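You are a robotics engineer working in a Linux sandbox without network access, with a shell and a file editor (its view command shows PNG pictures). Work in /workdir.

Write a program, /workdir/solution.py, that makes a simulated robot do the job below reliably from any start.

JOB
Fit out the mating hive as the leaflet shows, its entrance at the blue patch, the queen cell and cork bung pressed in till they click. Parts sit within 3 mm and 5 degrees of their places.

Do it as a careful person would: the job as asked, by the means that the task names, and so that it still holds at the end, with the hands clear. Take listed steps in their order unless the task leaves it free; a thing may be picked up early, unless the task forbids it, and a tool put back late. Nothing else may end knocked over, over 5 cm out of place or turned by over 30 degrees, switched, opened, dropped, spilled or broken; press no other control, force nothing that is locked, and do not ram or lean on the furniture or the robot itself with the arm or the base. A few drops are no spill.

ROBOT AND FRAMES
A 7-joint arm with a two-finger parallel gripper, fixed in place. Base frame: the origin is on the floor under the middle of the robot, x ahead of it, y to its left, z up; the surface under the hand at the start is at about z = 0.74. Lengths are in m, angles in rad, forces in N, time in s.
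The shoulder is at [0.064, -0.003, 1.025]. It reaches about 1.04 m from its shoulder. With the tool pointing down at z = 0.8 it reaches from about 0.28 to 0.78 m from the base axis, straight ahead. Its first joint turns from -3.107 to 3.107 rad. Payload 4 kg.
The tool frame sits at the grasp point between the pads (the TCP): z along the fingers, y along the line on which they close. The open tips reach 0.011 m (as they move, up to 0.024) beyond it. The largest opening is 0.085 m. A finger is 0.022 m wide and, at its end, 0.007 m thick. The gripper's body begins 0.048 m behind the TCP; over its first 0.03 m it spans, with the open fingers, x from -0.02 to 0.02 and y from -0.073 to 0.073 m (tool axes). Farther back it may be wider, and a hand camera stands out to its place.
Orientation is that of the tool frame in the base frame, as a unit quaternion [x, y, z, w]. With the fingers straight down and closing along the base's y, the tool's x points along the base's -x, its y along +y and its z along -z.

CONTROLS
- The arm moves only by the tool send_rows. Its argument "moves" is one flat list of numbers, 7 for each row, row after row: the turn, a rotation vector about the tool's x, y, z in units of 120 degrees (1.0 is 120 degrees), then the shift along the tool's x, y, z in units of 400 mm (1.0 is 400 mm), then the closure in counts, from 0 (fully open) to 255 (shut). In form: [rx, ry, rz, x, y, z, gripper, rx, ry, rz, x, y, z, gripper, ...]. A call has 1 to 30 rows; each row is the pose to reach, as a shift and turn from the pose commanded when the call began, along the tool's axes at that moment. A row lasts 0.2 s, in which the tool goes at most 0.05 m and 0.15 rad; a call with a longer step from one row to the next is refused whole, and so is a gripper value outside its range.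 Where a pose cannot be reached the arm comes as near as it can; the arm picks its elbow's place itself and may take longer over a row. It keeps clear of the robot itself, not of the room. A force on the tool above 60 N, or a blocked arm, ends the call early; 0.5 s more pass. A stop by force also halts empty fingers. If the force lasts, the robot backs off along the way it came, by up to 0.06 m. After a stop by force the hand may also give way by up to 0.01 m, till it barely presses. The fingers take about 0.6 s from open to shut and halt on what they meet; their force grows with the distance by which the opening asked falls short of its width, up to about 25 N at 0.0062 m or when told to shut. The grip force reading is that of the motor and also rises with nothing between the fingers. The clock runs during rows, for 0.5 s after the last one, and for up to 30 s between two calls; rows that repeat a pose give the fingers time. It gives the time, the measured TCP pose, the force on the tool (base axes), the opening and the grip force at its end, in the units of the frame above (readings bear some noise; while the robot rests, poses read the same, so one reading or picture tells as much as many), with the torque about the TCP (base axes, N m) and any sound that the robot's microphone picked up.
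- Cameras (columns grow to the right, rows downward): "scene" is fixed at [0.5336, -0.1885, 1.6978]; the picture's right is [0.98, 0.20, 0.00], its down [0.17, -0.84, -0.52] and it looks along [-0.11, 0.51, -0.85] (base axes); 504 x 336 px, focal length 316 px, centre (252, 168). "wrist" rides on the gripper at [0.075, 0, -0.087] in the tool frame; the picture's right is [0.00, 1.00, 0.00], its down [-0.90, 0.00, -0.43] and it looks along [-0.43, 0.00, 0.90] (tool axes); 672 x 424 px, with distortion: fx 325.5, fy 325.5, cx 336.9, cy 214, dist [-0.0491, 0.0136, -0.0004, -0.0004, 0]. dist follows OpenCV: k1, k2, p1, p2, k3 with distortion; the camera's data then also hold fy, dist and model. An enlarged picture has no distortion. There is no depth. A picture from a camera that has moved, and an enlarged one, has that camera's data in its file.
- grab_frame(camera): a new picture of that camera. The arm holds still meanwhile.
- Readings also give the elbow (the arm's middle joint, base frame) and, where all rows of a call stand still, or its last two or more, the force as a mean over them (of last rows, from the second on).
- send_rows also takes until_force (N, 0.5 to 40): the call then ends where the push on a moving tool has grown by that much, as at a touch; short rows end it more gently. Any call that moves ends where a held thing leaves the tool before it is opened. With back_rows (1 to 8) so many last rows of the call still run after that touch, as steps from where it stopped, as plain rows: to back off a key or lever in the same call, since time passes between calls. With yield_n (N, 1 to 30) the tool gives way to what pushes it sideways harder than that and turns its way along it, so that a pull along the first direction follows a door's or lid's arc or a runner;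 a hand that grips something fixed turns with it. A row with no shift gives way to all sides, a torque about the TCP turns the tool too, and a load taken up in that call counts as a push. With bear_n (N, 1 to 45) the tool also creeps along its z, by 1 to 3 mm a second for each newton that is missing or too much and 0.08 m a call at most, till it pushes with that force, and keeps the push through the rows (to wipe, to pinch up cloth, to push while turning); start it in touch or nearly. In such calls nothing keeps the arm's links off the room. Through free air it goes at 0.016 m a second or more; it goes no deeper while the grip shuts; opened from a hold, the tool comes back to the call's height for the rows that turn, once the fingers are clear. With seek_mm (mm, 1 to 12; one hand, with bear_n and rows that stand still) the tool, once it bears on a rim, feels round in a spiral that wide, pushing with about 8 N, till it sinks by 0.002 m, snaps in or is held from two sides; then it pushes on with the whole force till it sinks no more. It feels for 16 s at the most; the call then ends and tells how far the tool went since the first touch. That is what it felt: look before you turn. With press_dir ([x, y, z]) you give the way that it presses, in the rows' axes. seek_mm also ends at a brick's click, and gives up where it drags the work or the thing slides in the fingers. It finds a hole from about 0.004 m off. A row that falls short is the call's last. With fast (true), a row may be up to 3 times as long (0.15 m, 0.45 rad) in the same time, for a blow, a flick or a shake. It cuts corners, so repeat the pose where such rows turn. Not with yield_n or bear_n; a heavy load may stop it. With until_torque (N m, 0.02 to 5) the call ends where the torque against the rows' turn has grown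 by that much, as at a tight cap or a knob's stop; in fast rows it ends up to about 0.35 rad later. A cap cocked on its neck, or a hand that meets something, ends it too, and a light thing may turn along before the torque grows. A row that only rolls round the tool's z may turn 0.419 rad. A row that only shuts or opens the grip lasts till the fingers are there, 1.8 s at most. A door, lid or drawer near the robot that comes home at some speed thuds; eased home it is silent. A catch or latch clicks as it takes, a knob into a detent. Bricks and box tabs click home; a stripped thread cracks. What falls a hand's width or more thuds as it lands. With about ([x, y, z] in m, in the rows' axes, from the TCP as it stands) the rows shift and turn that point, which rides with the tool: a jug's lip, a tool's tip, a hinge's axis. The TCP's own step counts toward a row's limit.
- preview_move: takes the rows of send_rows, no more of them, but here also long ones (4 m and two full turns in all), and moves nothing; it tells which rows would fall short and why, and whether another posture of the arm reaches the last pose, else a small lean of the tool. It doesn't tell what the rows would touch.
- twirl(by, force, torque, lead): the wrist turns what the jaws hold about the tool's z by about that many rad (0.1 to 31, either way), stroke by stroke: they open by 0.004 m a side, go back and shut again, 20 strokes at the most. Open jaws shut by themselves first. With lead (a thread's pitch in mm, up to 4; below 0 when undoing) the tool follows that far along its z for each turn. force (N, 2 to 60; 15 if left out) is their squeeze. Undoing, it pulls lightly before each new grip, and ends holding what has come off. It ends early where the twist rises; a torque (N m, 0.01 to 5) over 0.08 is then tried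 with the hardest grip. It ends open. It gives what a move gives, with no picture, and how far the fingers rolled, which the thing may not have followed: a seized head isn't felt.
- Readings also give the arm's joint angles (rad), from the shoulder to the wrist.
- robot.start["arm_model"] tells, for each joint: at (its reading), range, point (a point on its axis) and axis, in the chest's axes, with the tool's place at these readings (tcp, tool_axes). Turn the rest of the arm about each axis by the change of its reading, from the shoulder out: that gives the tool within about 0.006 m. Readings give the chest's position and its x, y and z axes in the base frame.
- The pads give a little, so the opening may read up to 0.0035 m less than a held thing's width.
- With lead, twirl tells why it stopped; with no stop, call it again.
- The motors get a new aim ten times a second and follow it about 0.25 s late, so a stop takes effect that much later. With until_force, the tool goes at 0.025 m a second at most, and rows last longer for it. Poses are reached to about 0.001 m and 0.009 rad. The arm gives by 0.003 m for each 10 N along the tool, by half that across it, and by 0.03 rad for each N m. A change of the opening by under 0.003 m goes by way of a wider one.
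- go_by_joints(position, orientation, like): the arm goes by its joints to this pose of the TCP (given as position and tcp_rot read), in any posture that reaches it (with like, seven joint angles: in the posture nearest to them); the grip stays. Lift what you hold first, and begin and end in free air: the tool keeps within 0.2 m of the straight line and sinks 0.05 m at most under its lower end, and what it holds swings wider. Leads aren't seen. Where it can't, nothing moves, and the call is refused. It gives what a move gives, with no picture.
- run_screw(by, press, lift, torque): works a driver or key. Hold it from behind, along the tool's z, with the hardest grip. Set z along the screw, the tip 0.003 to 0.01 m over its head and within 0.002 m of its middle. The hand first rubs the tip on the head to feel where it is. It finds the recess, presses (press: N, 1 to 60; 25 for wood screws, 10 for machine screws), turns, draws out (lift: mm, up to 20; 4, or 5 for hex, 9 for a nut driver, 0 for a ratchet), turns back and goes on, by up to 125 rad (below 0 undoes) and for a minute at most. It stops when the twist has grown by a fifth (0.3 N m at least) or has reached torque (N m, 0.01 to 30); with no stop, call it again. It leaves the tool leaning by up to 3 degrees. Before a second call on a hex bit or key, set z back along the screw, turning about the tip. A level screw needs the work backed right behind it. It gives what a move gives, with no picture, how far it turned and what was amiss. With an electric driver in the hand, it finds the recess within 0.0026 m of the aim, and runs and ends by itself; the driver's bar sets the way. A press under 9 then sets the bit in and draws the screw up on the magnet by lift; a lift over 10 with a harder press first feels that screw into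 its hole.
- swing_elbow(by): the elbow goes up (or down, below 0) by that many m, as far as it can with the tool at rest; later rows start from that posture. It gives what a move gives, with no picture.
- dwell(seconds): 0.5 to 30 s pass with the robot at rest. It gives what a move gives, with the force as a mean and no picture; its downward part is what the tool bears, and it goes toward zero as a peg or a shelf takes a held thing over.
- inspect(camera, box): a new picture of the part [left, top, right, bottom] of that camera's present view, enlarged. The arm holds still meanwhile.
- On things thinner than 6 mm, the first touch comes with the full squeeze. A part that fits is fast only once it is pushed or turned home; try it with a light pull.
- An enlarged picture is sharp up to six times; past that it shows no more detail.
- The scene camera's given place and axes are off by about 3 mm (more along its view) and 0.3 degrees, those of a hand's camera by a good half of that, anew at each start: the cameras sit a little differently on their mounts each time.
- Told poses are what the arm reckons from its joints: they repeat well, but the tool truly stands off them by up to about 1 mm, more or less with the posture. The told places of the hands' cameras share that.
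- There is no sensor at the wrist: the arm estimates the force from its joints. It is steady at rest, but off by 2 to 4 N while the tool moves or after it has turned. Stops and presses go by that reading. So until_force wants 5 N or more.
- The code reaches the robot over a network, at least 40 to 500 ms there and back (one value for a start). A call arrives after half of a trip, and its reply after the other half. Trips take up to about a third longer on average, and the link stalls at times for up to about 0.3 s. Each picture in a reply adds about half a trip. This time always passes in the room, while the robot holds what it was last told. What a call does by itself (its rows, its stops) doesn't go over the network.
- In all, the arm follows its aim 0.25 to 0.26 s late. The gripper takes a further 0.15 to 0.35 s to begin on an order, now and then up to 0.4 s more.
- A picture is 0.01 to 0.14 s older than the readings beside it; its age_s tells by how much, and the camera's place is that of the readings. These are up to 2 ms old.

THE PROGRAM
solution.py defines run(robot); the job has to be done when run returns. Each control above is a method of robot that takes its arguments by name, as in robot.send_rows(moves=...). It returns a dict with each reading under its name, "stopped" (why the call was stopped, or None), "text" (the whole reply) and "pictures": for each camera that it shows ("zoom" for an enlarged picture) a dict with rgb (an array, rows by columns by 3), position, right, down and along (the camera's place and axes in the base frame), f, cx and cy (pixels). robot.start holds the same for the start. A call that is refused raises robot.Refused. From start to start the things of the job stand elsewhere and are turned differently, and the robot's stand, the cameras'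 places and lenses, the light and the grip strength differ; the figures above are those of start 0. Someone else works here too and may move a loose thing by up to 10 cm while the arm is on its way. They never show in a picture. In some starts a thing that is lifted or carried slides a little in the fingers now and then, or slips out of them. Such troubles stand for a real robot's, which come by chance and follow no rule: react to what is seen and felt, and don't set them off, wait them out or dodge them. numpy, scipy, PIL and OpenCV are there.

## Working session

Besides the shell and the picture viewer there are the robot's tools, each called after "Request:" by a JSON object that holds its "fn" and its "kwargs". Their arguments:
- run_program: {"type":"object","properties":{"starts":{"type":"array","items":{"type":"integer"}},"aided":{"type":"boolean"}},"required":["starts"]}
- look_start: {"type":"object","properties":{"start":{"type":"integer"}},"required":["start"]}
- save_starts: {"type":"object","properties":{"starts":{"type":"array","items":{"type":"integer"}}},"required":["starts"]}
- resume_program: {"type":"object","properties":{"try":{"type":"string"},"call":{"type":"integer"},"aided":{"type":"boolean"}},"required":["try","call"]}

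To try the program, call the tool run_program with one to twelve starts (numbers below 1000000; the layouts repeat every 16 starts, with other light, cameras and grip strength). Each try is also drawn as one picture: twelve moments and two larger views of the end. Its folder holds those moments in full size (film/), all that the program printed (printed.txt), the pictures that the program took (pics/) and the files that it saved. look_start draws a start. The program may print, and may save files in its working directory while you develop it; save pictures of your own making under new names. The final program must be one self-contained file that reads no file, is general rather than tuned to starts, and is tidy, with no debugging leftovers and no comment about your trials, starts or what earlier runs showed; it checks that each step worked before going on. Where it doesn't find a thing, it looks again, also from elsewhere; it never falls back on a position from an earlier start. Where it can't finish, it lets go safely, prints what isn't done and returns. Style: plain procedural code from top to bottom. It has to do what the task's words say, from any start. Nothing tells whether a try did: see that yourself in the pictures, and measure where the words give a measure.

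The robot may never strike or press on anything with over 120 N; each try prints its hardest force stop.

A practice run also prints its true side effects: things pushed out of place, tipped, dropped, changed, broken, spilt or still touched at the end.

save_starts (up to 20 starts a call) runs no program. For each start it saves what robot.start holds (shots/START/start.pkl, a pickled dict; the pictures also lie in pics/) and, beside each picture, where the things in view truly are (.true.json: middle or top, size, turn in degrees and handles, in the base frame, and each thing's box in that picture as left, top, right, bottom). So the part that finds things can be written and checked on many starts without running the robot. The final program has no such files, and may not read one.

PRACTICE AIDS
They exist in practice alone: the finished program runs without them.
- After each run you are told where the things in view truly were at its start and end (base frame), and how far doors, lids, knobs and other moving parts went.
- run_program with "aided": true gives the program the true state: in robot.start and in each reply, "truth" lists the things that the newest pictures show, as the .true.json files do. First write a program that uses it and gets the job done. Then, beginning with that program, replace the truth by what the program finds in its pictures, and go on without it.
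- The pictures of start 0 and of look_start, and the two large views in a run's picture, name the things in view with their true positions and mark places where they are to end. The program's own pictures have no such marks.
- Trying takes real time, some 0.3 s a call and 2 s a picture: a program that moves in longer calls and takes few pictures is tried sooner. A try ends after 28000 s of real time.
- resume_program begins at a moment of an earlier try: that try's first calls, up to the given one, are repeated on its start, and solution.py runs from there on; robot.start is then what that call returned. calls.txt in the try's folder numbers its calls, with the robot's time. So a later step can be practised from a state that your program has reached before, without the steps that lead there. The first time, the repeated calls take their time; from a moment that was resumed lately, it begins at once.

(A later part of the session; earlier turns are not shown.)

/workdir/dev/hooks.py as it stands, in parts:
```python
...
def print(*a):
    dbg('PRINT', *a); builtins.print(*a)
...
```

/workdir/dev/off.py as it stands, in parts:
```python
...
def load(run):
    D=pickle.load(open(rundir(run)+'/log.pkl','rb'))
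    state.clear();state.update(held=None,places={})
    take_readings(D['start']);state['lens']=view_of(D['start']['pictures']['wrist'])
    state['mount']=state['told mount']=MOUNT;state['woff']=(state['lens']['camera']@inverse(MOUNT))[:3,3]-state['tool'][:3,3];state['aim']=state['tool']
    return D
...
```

```bash
cd /workdir; ls runs/00[2-7]*/pics | head -120; cat tmp/pm.py
```

```text
runs/002_start1/pics:
000_scene.json
000_scene.png
000_wrist.json
000_wrist.png

runs/003_start0/pics:
000_scene.json
000_scene.png
000_wrist.json
000_wrist.png
001_zoom.json
001_zoom.png
002_zoom.json
002_zoom.png
003_zoom.json
003_zoom.png
004_zoom.json
004_zoom.png
005_zoom.json
005_zoom.png

runs/004_start0/pics:
000_scene.json
000_scene.png
000_wrist.json
000_wrist.png
003_wrist.json
003_wrist.png
004_zoom.json
004_zoom.png
006_wrist.json
006_wrist.png
007_zoom.json
007_zoom.png
009_wrist.json
009_wrist.png
010_zoom.json
010_zoom.png
013_wrist.json
013_wrist.png
014_zoom.json
014_zoom.png
016_wrist.json
016_wrist.png
017_zoom.json
017_zoom.png
019_wrist.json
019_wrist.png
020_zoom.json
020_zoom.png
022_wrist.json
022_wrist.png
023_zoom.json
023_zoom.png
026_wrist.json
026_wrist.png
027_zoom.json
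027_zoom.png
029_wrist.json
029_wrist.png
030_zoom.json
030_zoom.png

runs/005_start2/pics:
000_scene.json
000_scene.png
000_wrist.json
000_wrist.png
004_zoom.json
004_zoom.png
005_zoom.json
005_zoom.png
006_zoom.json
006_zoom.png
011_zoom.json
011_zoom.png
012_zoom.json
012_zoom.png
013_zoom.json
013_zoom.png
014_zoom.json
014_zoom.png
020_zoom.json
020_zoom.png
021_zoom.json
021_zoom.png
026_zoom.json
026_zoom.png
027_zoom.json
027_zoom.png
032_zoom.json
032_zoom.png
037_zoom.json
037_zoom.png
042_zoom.json
042_zoom.png
043_zoom.json
043_zoom.png
048_zoom.json
048_zoom.png
053_zoom.json
053_zoom.png
054_zoom.json
054_zoom.png
055_zoom.json
055_zoom.png
056_zoom.json
056_zoom.png
057_zoom.json
057_zoom.png
058_zoom.json
058_zoom.png
063_zoom.json
063_zoom.png
064_zoom.json
064_zoom.png
065_zoom.json
065_zoom.png
067_zoom.json
import sys,pickle,re,numpy as np
from PIL import Image,ImageDraw
P=pickle.load(open(sys.argv[1]+'/pics.pkl','rb'));n=int(sys.argv[3]) if len(sys.argv)>3 else 3
P=[p for p in P if re.match(sys.argv[2],p['tag'])]
W=Image.new('RGB',(672*n,424*((len(P)+n-1)//n)))
for k,p in enumerate(P):
    i=Image.fromarray(p['rgb']);ImageDraw.Draw(i).text((2,2),p['tag'],fill=(255,0,255));W.paste(i,(672*(k%n),424*(k//n)))
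W.save('tmp/a.png')
```

```bash
cd /workdir; python3 - <<'E'
import pickle
for r in ('004_start0','005_start2','006_start2','007_start15'):
    print(r,[p['tag'] for p in pickle.load(open('runs/%s/pics.pkl'%r,'rb'))])
E
python3 tmp/pm.py runs/004_start0 'leaf.*' 2
```

```text
004_start0 ['floor', 'floorz', 'rack', 'rackz', 'crown', 'crownz', 'tub', 'tubz', 'gate', 'gatez', 'cell', 'cellz', 'grille', 'grillez', 'roof', 'roofz', 'body', 'bodyz']
005_start2 ['body0', 'body0a', 'body0b', 'body1', 'body1a', 'body1b', 'ent1', 'body3', 'ent3', 'body4', 'ent4', 'floor0', 'floor1', 'floor2', 'rackside', 'floor3', 'cell0', 'holder0', 'gate0', 'grille0', 'tub0', 'roof0', 'cell1', 'holder1', 'gate1', 'grille1', 'tub1']
006_start2 ['open', 'sopen', 'g120', 's120', 'g255', 's255', 'sside', 'held', 'sheld', 'held2', 'sheld2']
007_start15 ['full', 'fullz', 'z2', 'z2b', 'fing', 'fing1', 'crown', 'tub', 'rack', 'crowntop', 'exc', 'tubtop', 'roof', 'rack2', 'rack3', 'leaf', 'leaf0', 'leaf1', 'leaf2', 'leaf3']Traceback (most recent call last):
    fh = fp.fileno()
         ^^^^^^^^^
AttributeError: '_idat' object has no attribute 'fileno'

During handling of the above exception, another exception occurred:

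Traceback (most recent call last):
  File "/workdir/tmp/pm.py", line 8, in <module>
    W.save('tmp/a.png')
    ~~~~~~^^^^^^^^^^^^^
ValueError: cannot write empty image
```

```bash
cd /workdir; python3 tmp/pm.py runs/007_start15 'leaf\d' 2
```

```text
(no output)
```

View /workdir/tmp/a.png

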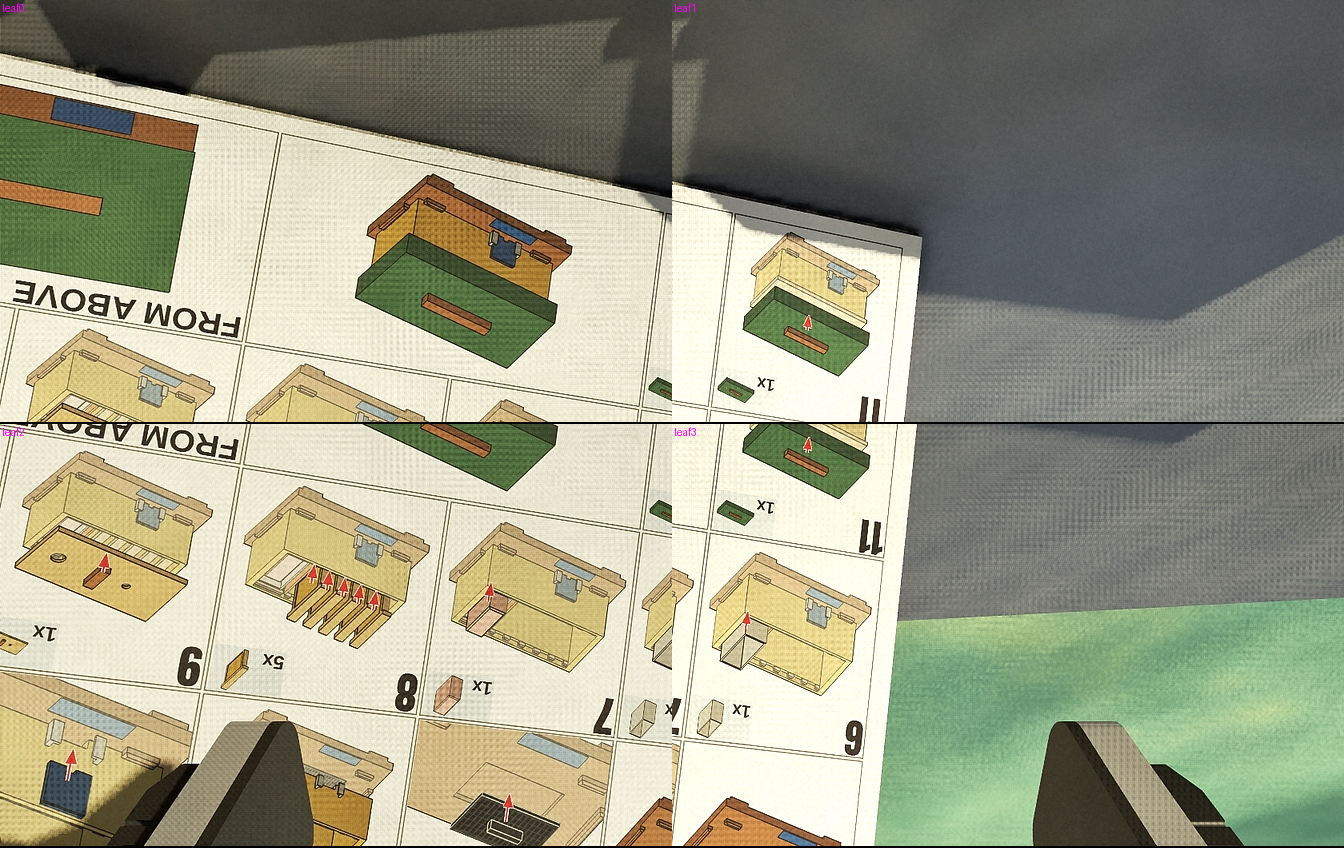

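```bash
cd /workdir; grep -v "home" runs/012_start27/dev.txt | cut -c1-170 | head -120; tail -5 runs/012_start27/calls.txt | cut -c1-300
```

```text
[16 31s p4] plan grille [-0. -0. 30.] [  0. 180.   0.] {'opening': 22, 'room': 6.0, 'height': np.float64(0.0), 'cost': np.float64(2.8266924017792006)}
[19 38s p5]  seen grille [0.3 0.2 0.3] [ 0.16  0.16 -0.09] 0.89
[22 42s p6]  seen grille [-0.  -0.   0.1] [0.03 0.01 0.01] 0.88
[25 48s p6]  down None [ 0.1 -0.4  0.1] [0.17 0.08 0.14] [-0.8  0.7  0.7]
[26 49s p6]  shut 7.9 35.2 [ 0.1 -0.2  0. ] [0.17 0.08 0.14] [-1.1  0.8  0.7]
[27 52s p6]  lifted None 7.9 [ 0.2 -0.4 -1.2]
[30 57s p7]  in hand grille [-0.1  0.   0.6] [ 0.02 -0.28 -0.  ] 0.86 [0.12 0.11 0.24 0.4  0.41 0.15]
[30 57s p7]  base floor [-0.  -0.8  0.3] [0.01 0.01 0.17] 0.62 [0.13 0.14 0.14 0.05 0.05 0.11]
[34 62s p8]  in hand grille [ 0.  -0.  -0.1] [-0.02  0.06 -0.04] 0.86 [0.12 0.08 0.24 0.3  0.4  0.13]
[34 62s p8]  base floor [ 0.2 -0.1  0.2] [0.   0.   0.02] 0.57 [0.13 0.14 0.11 0.02 0.02 0.11]
[40 72s p8]  inserted stopped in row 9: the force on the tool changed by as much as was asked; the commanded pose now lies on the row's line, as far along as the tool got
[44 77s p9]  open 11.9 [-0.4  0.6  0. ]
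[49 84s p10] SEATED grille [ 0.5 -0.3  0.1] [0.27 0.1  0.17] 0.82 [0.08 0.08 0.27 0.27 0.27 0.08]
[49 84s p10] plan body [ -0.  -62.   94.5] [  0. 180.   0.] {'opening': 26, 'room': 6.0, 'height': np.float64(0.0), 'cost': np.float64(4.991551971756527)}
[52 89s p11]  seen body [ 0.1  1.1 -0. ] [0.39 0.11 0.02] 0.72
[55 93s p12]  seen body [-0.1  0.1  0. ] [ 0.02 -0.03 -0.  ] 0.66
[58 100s p12]  down None [0.1 0.7 0.3] [-0.21 -0.05 -0.05] [ 0.5 -0.1  0.3]
[59 101s p12]  shut 11.9 34.6 [ 0.   0.  -0.9] [ 0.08  0.32 -0.05] [0.8 0.8 0. ]
[60 104s p12]  lifted None 11.9 [-1.5  0.4 -3.5]
[63 110s p13]  in hand body [-0.1 -0.8 -6.2] [-0.6   0.02  0.02] 0.76 [0.21 0.07 0.3  0.1  0.15 0.06]
[63 110s p13]  base floor [0.4 0.7 0.2] [ 0.01  0.   -0.25] 0.73 [0.16 0.16 0.24 0.05 0.05 0.13]
[67 115s p14]  in hand body [ 0.2  0.2 -0.1] [ 0.1  -0.07  0.02] 0.73 [0.2  0.06 0.28 0.1  0.15 0.05]
[67 115s p14]  base floor [-0.1  0.   0. ] [0.   0.   0.03] 0.72 [0.15 0.15 0.14 0.02 0.02 0.11]
[73 125s p14]  inserted stopped in row 7: the force on the tool changed by as much as was asked; the commanded pose now lies on the row's line, as far along as the tool g
[77 129s p15]  open 15.5 [-0.1  0.1 -1.1]
[82 136s p16] SEATED body [-0.7  1.2  1.3] [0.37 0.12 0.05] 0.71 [0.15 0.09 0.16 0.08 0.13 0.06]
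[82 136s p16] plan gate [ -0.  -14.6  55.2] [-118.14 -118.14  -17.66] {'opening': 58, 'room': 6.0, 'height': np.float64(0.0), 'cost': np.float64(10.932187589753376)}
[85 142s p17]  seen gate [0.3 0.7 0.2] [ 0.13  0.01 -0.03] 0.95
[88 146s p18]  seen gate [-0.   0.1  0.3] [ 0.13 -0.   -0.01] 0.94
[91 152s p18]  down None [ 0.1 -0.2  0.4] [ 0.16 -0.15 -0.21] [ 0.4  0.1 -0.1]
[92 154s p18]  shut 43.9 34.7 [-0.3 -0.   0.3] [ 0.39  0.2  -0.22] [0.5 0.4 0.7]
[93 156s p18]  lifted None 43.9 [-1.3 -0.4 -2.2]
[96 162s p19]  in hand gate [ 0.1 -0.4 -2.1] [-1.33 -0.08 -0.06] 0.86 [0.56 0.2  0.97 0.6  0.37 0.37]
[96 162s p19]  base body [ 0.3 -0.4 -0.1] [-0.06 -0.01 -0.03] 0.53 [0.13 0.15 0.27 0.05 0.05 0.06]
[102 170s p20]  in hand gate [ 0.  0. -0.] [-0.01 -0.01 -0.01] 0.76 [0.61 0.15 0.83 0.47 1.44 0.24]
[102 170s p20]  base body [-0.1 -0.4 -0. ] [-0.01 -0.   -0.01] 0.74 [0.16 0.19 0.15 0.02 0.02 0.11]
[108 181s p20]  inserted stopped in row 6: the force on the tool changed by as much as was asked; the commanded pose now lies on the row's line, as far along as the tool 
[112 185s p21]  open 47.9 [ 0.1 -0.2 -0.4]
[117 192s p22] SEATED gate [0.2 0.4 0. ] [-0.07  0.01 -0.03] 0.87 [0.51 0.52 1.78 0.98 0.98 0.53]
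[117 192s p22] plan excluder [ -0.    0.  100.5] [127.28 127.28   0.  ] {'opening': 18, 'room': 6.0, 'height': np.float64(0.0), 'cost': np.float64(0.6374446116050114)}
[120 198s p23]  seen excluder [0.7 0.8 0.1] [-0.26  0.96 -0.08] 0.48
[123 202s p24]  seen excluder [-2.  -0.3  0. ] [-0.24  1.2  -0.04] 0.46
[126 208s p24]  down None [0.  0.6 0.8] [ 0.36 -0.19  0.31] [-0.5  0.5  1.5]
[127 210s p24]  shut 4.0 31.2 [0.2 0.2 0.3] [ 0.47 -0.15  0.21] [-0.7  1.1  1.3]
[128 212s p24]  lifted None 4.0 [ 0.7  0.4 -2.7]
[131 218s p25]  in hand excluder [0.1 0.1 0.4] [ 0.12 -0.01  0.12] 0.74 [0.93 0.09 0.82 0.21 0.82 0.12]
[131 218s p25]  base body [-0.   0.5 -0.4] [-0.05 -0.02  0.01] 0.68 [0.09 0.08 0.13 0.04 0.04 0.04]
[135 223s p26]  in hand excluder [-0.1  0.   0.1] [ 0.01  0.01 -0.1 ] 0.74 [0.7  0.08 0.66 0.19 0.68 0.11]
[135 223s p26]  base body [ 0.1 -0.2 -0. ] [-0.01 -0.    0.01] 0.69 [0.08 0.08 0.1  0.02 0.02 0.04]
[141 238s p26]  inserted stopped in row 9: the force on the tool changed by as much as was asked; the commanded pose now lies on the row's line, as far along as the tool 
[145 243s p27]  open 7.9 [ 0.6  1.  -0.7]
[150 250s p28] SEATED excluder [ 1.4 -0.2  0.5] [ 0.09 -1.07 -0.06] 0.61 [0.66 0.64 1.19 0.57 0.56 0.11]
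[150 250s p28] plan tub [ -0.    0.  104.9] [127.28 127.28   0.  ] {'opening': 64, 'room': 6.0, 'height': np.float64(16.0), 'cost': np.float64(51.30448507905893)}
[153 257s p29]  seen tub [-0.3 -0.   0.1] [ 0.24 -0.02 -0.2 ] 0.73
[156 261s p30]  seen tub [ 0.  -0.2  0. ] [-0.2  0.  -0. ] 0.7
[159 267s p30]  down None [-0.6 -1.  -1.3] [ 0.23 -0.13  0.34] [-0.9  0.8  0.6]
[160 269s p30]  shut 50.2 35.2 [-0.5 -0.9 -1.3] [ 0.33 -0.17  0.34] [-0.7  0.4  0.3]
[161 271s p30]  lifted None 50.2 [ 0.2  0.7 -1.8]
[164 278s p31]  in hand tub [ 0.3  0.7 -1.4] [ 0.03 -0.21 -0.  ] 0.69 [0.12 0.08 0.21 0.12 0.13 0.11]
[164 278s p31]  base body [0.1 0.2 0.1] [-0.01 -0.01 -0.01] 0.68 [0.14 0.12 0.19 0.05 0.05 0.05]
[168 284s p32]  in hand tub [ 0.  -0.1 -0. ] [-0.08 -0.01 -0.  ] 0.69 [0.12 0.07 0.2  0.11 0.13 0.1 ]
[168 284s p32]  base body [-0.  0.  0.] [-0.   -0.    0.02] 0.68 [0.13 0.11 0.13 0.02 0.02 0.05]
[174 297s p32]  inserted None [ 0.2 -0.1 16.5] [-0.01 -0.18 -0.07] [ 0.1  0.3 -0.7]
[177 301s p33]  open 54.1 [0.5 0.1 0.3]
[182 307s p34] SEATED tub [ 0.5  0.1 -0.1] [-0.27 -0.17  0.61] 0.67 [0.15 0.15 0.34 0.15 0.15 0.1 ]
[182 307s p34] plan fondant [-0.  0. 93.] [127.28 127.28   0.  ] {'opening': 50, 'room': 6.0, 'height': np.float64(27.5), 'cost': np.float64(82.66942489074692)}
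[185 314s p35]  seen fondant [-0.1  0.6 -0.2] [ 0.23  0.02 -0.49] 0.73
[188 318s p36]  seen fondant [-0.1 -0.1 -0. ] [-0.07  0.01 -0.  ] 0.75
[191 323s p36]  down None [-0.2 -0.2  0.1] [ 0.05  0.24 -0.02] [-1.9  1.2 -0.5]
[192 325s p36]  shut 36.0 34.9 [-0.1 -0.  -0.3] [-0.15 -0.21 -0.02] [-1.6  2.  -0.4]
[193 328s p36]  lifted None 36.0 [ 0.3 -0.2 -4.9]
[196 333s p37]  in hand fondant [-0.1  0.4  0.2] [ 0.15  0.06 -0.  ] 0.58 [0.18 0.09 0.27 0.36 0.21 0.17]
[196 333s p37]  base tub [ 0.   0.2 -0. ] [-0.   -0.   -0.02] 0.7 [0.29 0.28 0.3  0.05 0.05 0.35]
[200 338s p38]  in hand fondant [-0.1 -0.1 -0.1] [ 0.04  0.08 -0.01] 0.61 [0.17 0.08 0.26 0.32 0.2  0.14]
[200 338s p38]  base tub [-0.3 -0.  -0. ] [ 0.   -0.    0.03] 0.67 [0.22 0.22 0.15 0.02 0.02 0.19]
[206 351s p38]  inserted None [ 0.1  0.3 27.6] [0.15 0.12 0.06] [ 0.6  0.1 -4.4]
[209 354s p39]  open 40.300000000000004 [ 0.4 -0.3 -0.7]
[214 360s p40] SEATED fondant [0.  0.2 0.5] [0.21 0.03 0.13] 0.64 [0.45 0.46 0.56 0.62 0.62 0.16]
[214 360s p40] plan frame 1 [-0.   0.  95.9] [127.28 127.28   0.  ] {'opening': 27, 'room': np.float64(3.09797974644664), 'height': np.float64(5.0), 'cost': np.float64(21
[217 365s p41]  seen frame 1 [-0.2  1.3  0.8] [ 0.13  0.02 -0.09] 0.83
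[220 369s p42]  seen frame 1 [0.  0.5 0.6] [0.27 0.04 0.07] 0.88
[223 374s p42]  down None [ 0.  -0.  -0.2] [-0.27  0.13  0.06] [-0.8 -0.4 -0.5]
[224 376s p42]  shut 18.2 35.0 [-0.1 -0.1 -0.2] [-0.12  0.07  0.06] [-0.6 -0.4 -0.6]
[225 378s p42]  lifted None 18.2 [ 0.3 -0.4  0.5]
[228 384s p43]  in hand frame 1 [-0.1 -0.4 -0.4] [ 0.52  0.03 -0.1 ] 0.82 [0.29 0.12 0.79 0.97 0.73 0.16]
[228 384s p43]  base body [ 0.  -0.4 -0.1] [-0.01  0.   -0.03] 0.71 [0.09 0.1  0.14 0.04 0.05 0.05]
[232 390s p44]  in hand frame 1 [-0.1 -0.  -0.1] [ 0.01  0.01 -0.07] 0.83 [0.25 0.09 0.64 0.49 0.59 0.13]
[232 390s p44]  base body [-0.1  0.1 -0.1] [-0.01  0.    0.  ] 0.64 [0.09 0.09 0.11 0.02 0.02 0.05]
[238 399s p44]  inserted None [-0.4 -0.1  5.7] [ 0.03 -0.07 -0.36] [-0.9 -0.1 -0.2]
[241 402s p45]  open 22.1 [-1.4 -0.1  0. ]
[246 409s p46] SEATED frame 1 [-0.3  0.6  1.5] [ 0.31 -0.07 -0.09] 0.88 [0.6  0.59 0.84 0.8  0.81 0.14]
[246 409s p46] plan frame 2 [-0.   0.  95.9] [127.28 127.28   0.  ] {'opening': 27, 'room': np.float64(3.8050865276331365), 'height': np.float64(0.0), 'cost': np.float64(
[249 414s p47]  seen frame 2 [0.2 1.3 0.8] [ 0.23  0.04 -0.05] 0.88
[252 418s p48]  seen frame 2 [-0.1  0.6  0.4] [0.38 0.03 0.04] 0.86
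[255 424s p48]  down None [-0.3  0.2  0.3] [ 0.06  0.31 -0.44] [-0.7  0.   0. ]
[256 425s p48]  shut 18.2 35.2 [-0.5  0.1  0.6] [ 0.06  0.31 -0.44] [-0.6 -0.1 -0.4]
[257 428s p48]  lifted None 18.2 [ 0.5  1.6 -1.3]
[260 434s p49]  in hand frame 2 [-0.1 -0.1  0.6] [-0.34  0.02 -0.34] 0.82 [0.24 0.12 0.79 0.97 0.7  0.16]
[260 434s p49]  base body [ 0.2 -0.1 -0. ] [-0.01 -0.   -0.01] 0.68 [0.09 0.08 0.14 0.04 0.05 0.05]
[264 439s p50]  in hand frame 2 [-0.  -0.2 -0.1] [ 0.55  0.   -0.03] 0.8 [0.27 0.09 0.63 0.5  0.62 0.14]
[264 439s p50]  base body [-0.3  0.1  0. ] [-0.   -0.   -0.02] 0.68 [0.08 0.08 0.1  0.02 0.02 0.04]
[270 450s p50]  inserted stopped in row 9: the force on the tool changed by as much as was asked; the commanded pose now lies on the row's line, as far along as the tool 
[274 455s p51]  open 22.1 [-0.6 -1.5 -0.8]
[279 461s p52] SEATED frame 2 [-0.3  0.3  2. ] [ 0.15 -0.09  0.24] 0.91 [0.59 0.59 0.82 0.8  0.8  0.15]
[279 461s p52] plan frame 3 [-0.   0.  95.9] [127.28 127.28   0.  ] {'opening': 27, 'room': np.float64(3.0979797464465832), 'height': np.float64(0.0), 'cost': np.float64(
[282 467s p53]  seen frame 3 [-0.2  1.8  0.9] [ 0.08  0.03 -0.03] 0.75
[285 470s p54]  seen frame 3 [0.  0.6 0.4] [ 0.42  0.02 -0.  ] 0.82
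[288 476s p54]  down None [0.2 0.3 0.1] [ 0.12 -0.31  0.2 ] [-0.7  0.2  1.7]
[289 477s p54]  shut 18.2 34.8 [ 0.9 -0.2 -1. ] [0.2  0.1  0.15] [-1.3  0.   2.9]
[290 480s p54]  lifted None 18.2 [ 0.4 -0.8 -1.6]
[291 484s p54]    >> send_rows ['stopped in row 14: the held thing left the tool; the commanded pose is now the measured one']
[291 484s p54] PRINT failed frame 3
287 474.4 s send_rows
288 475.8 s send_rows
289 477.4 s send_rows
290 479.8 s send_rows
291 483.5 s send_rows
```

```bash
cd /workdir; grep -v "home" runs/013_start27/dev.txt | cut -c1-170 | tail -62; python3 - <<'E'
import pickle
D=pickle.load(open('/workdir/runs/013_start27/log.pkl','rb'))
print(D['start'].keys())
E
```

```text
[25 48s p6]  down None [ 0.2 -0.1  0.7] [ 0.22 -0.17  0.08] [-0.9  0.9  0.2]
[26 50s p6]  shut 11.9 34.3 [ 0.2 -0.2  0.2] [ 0.22 -0.17  0.08] [-1.2  0.9  0.2]
[27 52s p6]  lifted None 11.9 [-0.5 -1.1 -4.7]
[30 59s p7]  in hand body [-0.5 -0.   0.6] [-0.14  0.23  0.01] 0.74 [0.25 0.07 0.31 0.1  0.16 0.06]
[30 59s p7]  base floor [1.  1.6 0.5] [ 0.    0.   -0.05] 0.85 [0.15 0.16 0.23 0.05 0.05 0.12]
[34 64s p8]  in hand body [ 0.1  0.  -0.1] [-0.    0.    0.03] 0.75 [0.21 0.06 0.28 0.09 0.15 0.05]
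[34 64s p8]  base floor [-0.4 -0.6  0. ] [ 0.   -0.    0.07] 0.9 [0.13 0.14 0.14 0.02 0.02 0.1 ]
[40 74s p8]  inserted stopped in row 9: the force on the tool changed by as much as was asked; the commanded pose now lies on the row's line, as far along as the tool got
[44 79s p9]  open 15.5 [-0.6  1.3  0.3]
[49 85s p10] SEATED body [-0.4  0.9 -0.5] [ 0.39 -0.14  0.17] 0.7 [0.15 0.09 0.16 0.08 0.13 0.05]
[49 85s p10] plan crown [10.   0.  37.8] [127.28 127.28   0.  ] {'opening': 34, 'room': 6.0, 'height': np.float64(0.0), 'cost': np.float64(0.9204794145420692)}
[52 92s p11]  seen crown [0.2 0.2 0.3] [ 0.02 -0.07 -0.28] 0.88
[55 95s p12]  seen crown [ 0.  -0.1 -0.1] [ 0.01  0.01 -0.  ] 0.84
[58 100s p12]  down None [ 0.2 -0.5  0.1] [0.38 0.12 0.2 ] [1.4 0.9 0.5]
[59 102s p12]  shut 20.1 34.8 [ 0.2 -0.4 -0.3] [0.27 0.07 0.2 ] [1.5 0.6 0. ]
[60 104s p12]  lifted None 20.1 [ 0.2  0.3 -1.8]
[63 111s p13]  in hand crown [ 0.  -0.1 -0.4] [-0.4  -0.25  0.07] 0.78 [0.08 0.15 0.16 0.08 0.22 0.06]
[67 116s p14]  in hand crown [-0.   0.   0.1] [ 0.05 -0.01 -0.01] 0.79 [0.08 0.11 0.16 0.07 0.21 0.06]
[73 125s p14]  inserted stopped in row 8: the force on the tool changed by as much as was asked; the commanded pose now lies on the row's line, as far along as the tool g
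[77 130s p15]  open 24.400000000000002 [-0.5  0.  -0.7]
[82 137s p16] SEATED crown [ 0.1 -0.1  0. ] [-0.39  0.11  0.11] 0.89 [0.12 0.12 0.14 0.13 0.13 0.06]
[82 137s p16] plan bung [ 0.   0.  34.8] [173.87 -46.59  -0.  ] {'opening': 48, 'room': 6.0, 'height': np.float64(0.0), 'cost': np.float64(1.088839849130945)}
[85 143s p17]  seen bung [ 0.1 -0.3  0.4] [ 0.07  0.13 -0.03] 0.84
[88 147s p18]  seen bung [ 0.1 -0.2  0.3] [-0.1  -0.07  0.  ] 0.82
[91 152s p18]  down None [-0.1  0.6  0. ] [ 0.33 -0.17 -0.27] [-0.6  0.4 -0.8]
[92 154s p18]  shut 33.7 34.1 [-0.5  0.1  0. ] [ 0.13  0.13 -0.27] [-0.2  0.4 -1. ]
[93 156s p18]  lifted None 33.7 [-0.7 -1.4 -1.1]
[96 161s p19]  in hand bung [ 0.5 -0.4  0. ] [-0.14  0.13 -0.  ] 0.81 [0.7  0.15 0.99 0.84 1.28 0.5 ]
[96 161s p19]  base crown [ 0.2 -0.  -0. ] [-0.   -0.    0.15] 0.64 [0.24 0.26 0.21 0.05 0.05 0.22]
[100 166s p20]  in hand bung [ 0.  -0.   0.1] [-0.06 -0.02 -0.  ] 0.85 [0.47 0.11 0.65 0.47 0.92 0.25]
[100 166s p20]  base crown [-0.2  0.  -0. ] [-0.    0.    0.02] 0.68 [0.22 0.25 0.13 0.02 0.02 0.16]
[104 173s p20]    >> send_rows ['heard: snap']
[106 176s p20]  inserted stopped in row 6: the force on the tool changed by as much as was asked; the commanded pose now lies on the row's line, as far along as the tool 
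[109 182s p21]  pressed None [ 0.4 -0.1  5. ] [ 0.11 -0.27 -0.29] [-5.2 -5.2 22.8]
[110 184s p21]  open 38.3 [-0.2  0.6  0.4]
[115 190s p22] SEATED bung [-0.4  0.3  3.7] [0.23 0.23 0.  ] 0.8 [0.4  0.4  0.85 0.85 0.86 0.99]
[115 190s p22] plan cell [-0.   0.  51.6] [166.3   68.88   0.  ] {'opening': 38, 'room': np.float64(2.7150878257617705), 'height': np.float64(0.0), 'cost': np.float64(8.0
[118 197s p23]  seen cell [0.1 0.1 0.1] [ 0.09 -0.09  0.04] 0.8
[121 200s p24]  seen cell [0.3 0.3 0.2] [ 0.19 -0.26  0.01] 0.8
[124 205s p24]  down None [-0.2 -0.1  0. ] [-0.03  0.12  0.05] [ 0.5 -0.4 -0.2]
[125 207s p24]  shut 24.1 34.2 [ 0.  -0.1  0. ] [-0.03  0.12  0.05] [ 0.8 -0.6 -0.3]
[126 210s p24]  lifted None 24.1 [ 0.2 -0.4 -0.8]
[129 214s p25]  in hand cell [0.5 0.5 0.9] [ 0.33 -0.19  0.  ] 0.64 [0.77 0.21 1.1  0.82 1.46 0.5 ]
[129 214s p25]  base crown [-0.4  0.1 -0.3] [-0.   -0.01 -0.  ] 0.71 [0.16 0.19 0.18 0.05 0.05 0.14]
[133 219s p26]  in hand cell [0.2 0.2 0.2] [ 0.13 -0.12  0.  ] 0.64 [0.52 0.13 0.72 0.47 1.15 0.25]
[133 219s p26]  base crown [-0.   0.1 -0.1] [-0.   -0.   -0.02] 0.67 [0.17 0.18 0.13 0.02 0.02 0.15]
[138 227s p26]    >> send_rows ['heard: snap']
[139 229s p26]  inserted stopped in row 6: the force on the tool changed by as much as was asked; the commanded pose now lies on the row's line, as far along as the tool 
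[142 235s p27]  pressed None [0.5 0.1 3.5] [ 0.16 -0.39  0.07] [-3.8 -5.3 23.3]
[143 237s p27]  open 27.7 [ 0.1 -0.6  0.5]
[148 244s p28] SEATED cell [-0.6 -0.6  2.1] [ 0.14 -0.09  0.01] 0.72 [0.41 0.62 1.16 0.89 0.89 1.  ]
[148 244s p28] plan roof [-0.  -0.  67.8] [  0. 180.   0.] {'opening': 34, 'room': 6.0, 'height': np.float64(0.0), 'cost': np.float64(2.3610503785670667)}
[151 249s p29]  seen roof [-0.9  0.6 -0. ] [ 0.17 -0.37  0.22] 0.86
[154 253s p30]  seen roof [-0.2 -0.  -0.1] [-0.   -0.   -0.01] 0.8
[157 258s p30]  down None [-0.2 -0.7 -0.3] [-0.13  0.01  0.09] [-0.2  1.   1.1]
[158 260s p30]  shut 20.1 34.2 [-0.2 -0.8 -0.5] [-0.03 -0.04  0.09] [0.1 0.7 0.4]
[159 262s p30]  lifted None 20.1 [ 0.3 -0.8 -3.7]
[162 269s p31]  in hand roof [ 0.8 -0.  -0.6] [-0.09  0.23  0.05] 0.85 [0.24 0.11 0.16 0.12 0.17 0.12]
[166 274s p32]  in hand roof [-0.  0.  0.] [-0.   -0.03  0.01] 0.83 [0.24 0.09 0.16 0.11 0.17 0.11]
[172 284s p32]  inserted stopped in row 5: the force on the tool changed by as much as was asked; the commanded pose now lies on the row's line, as far along as the tool 
[176 289s p33]  open 24.400000000000002 [ 1.2  0.5 -0.2]
[181 296s p34] SEATED roof [-0.6  0.6  4.1] [ 0.25 -0.35  0.1 ] 0.78 [0.22 0.22 0.21 0.14 0.14 0.1 ]
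dict_keys(['stopped', 'text', 'clock', 'position', 'tcp_rot', 'wrist_force', 'torque', 'opening', 'grip_force', 'joint angles', 'elbow', 'chest position', 'chest axes', 'truth', 'pictures', 'arm_model'])
```

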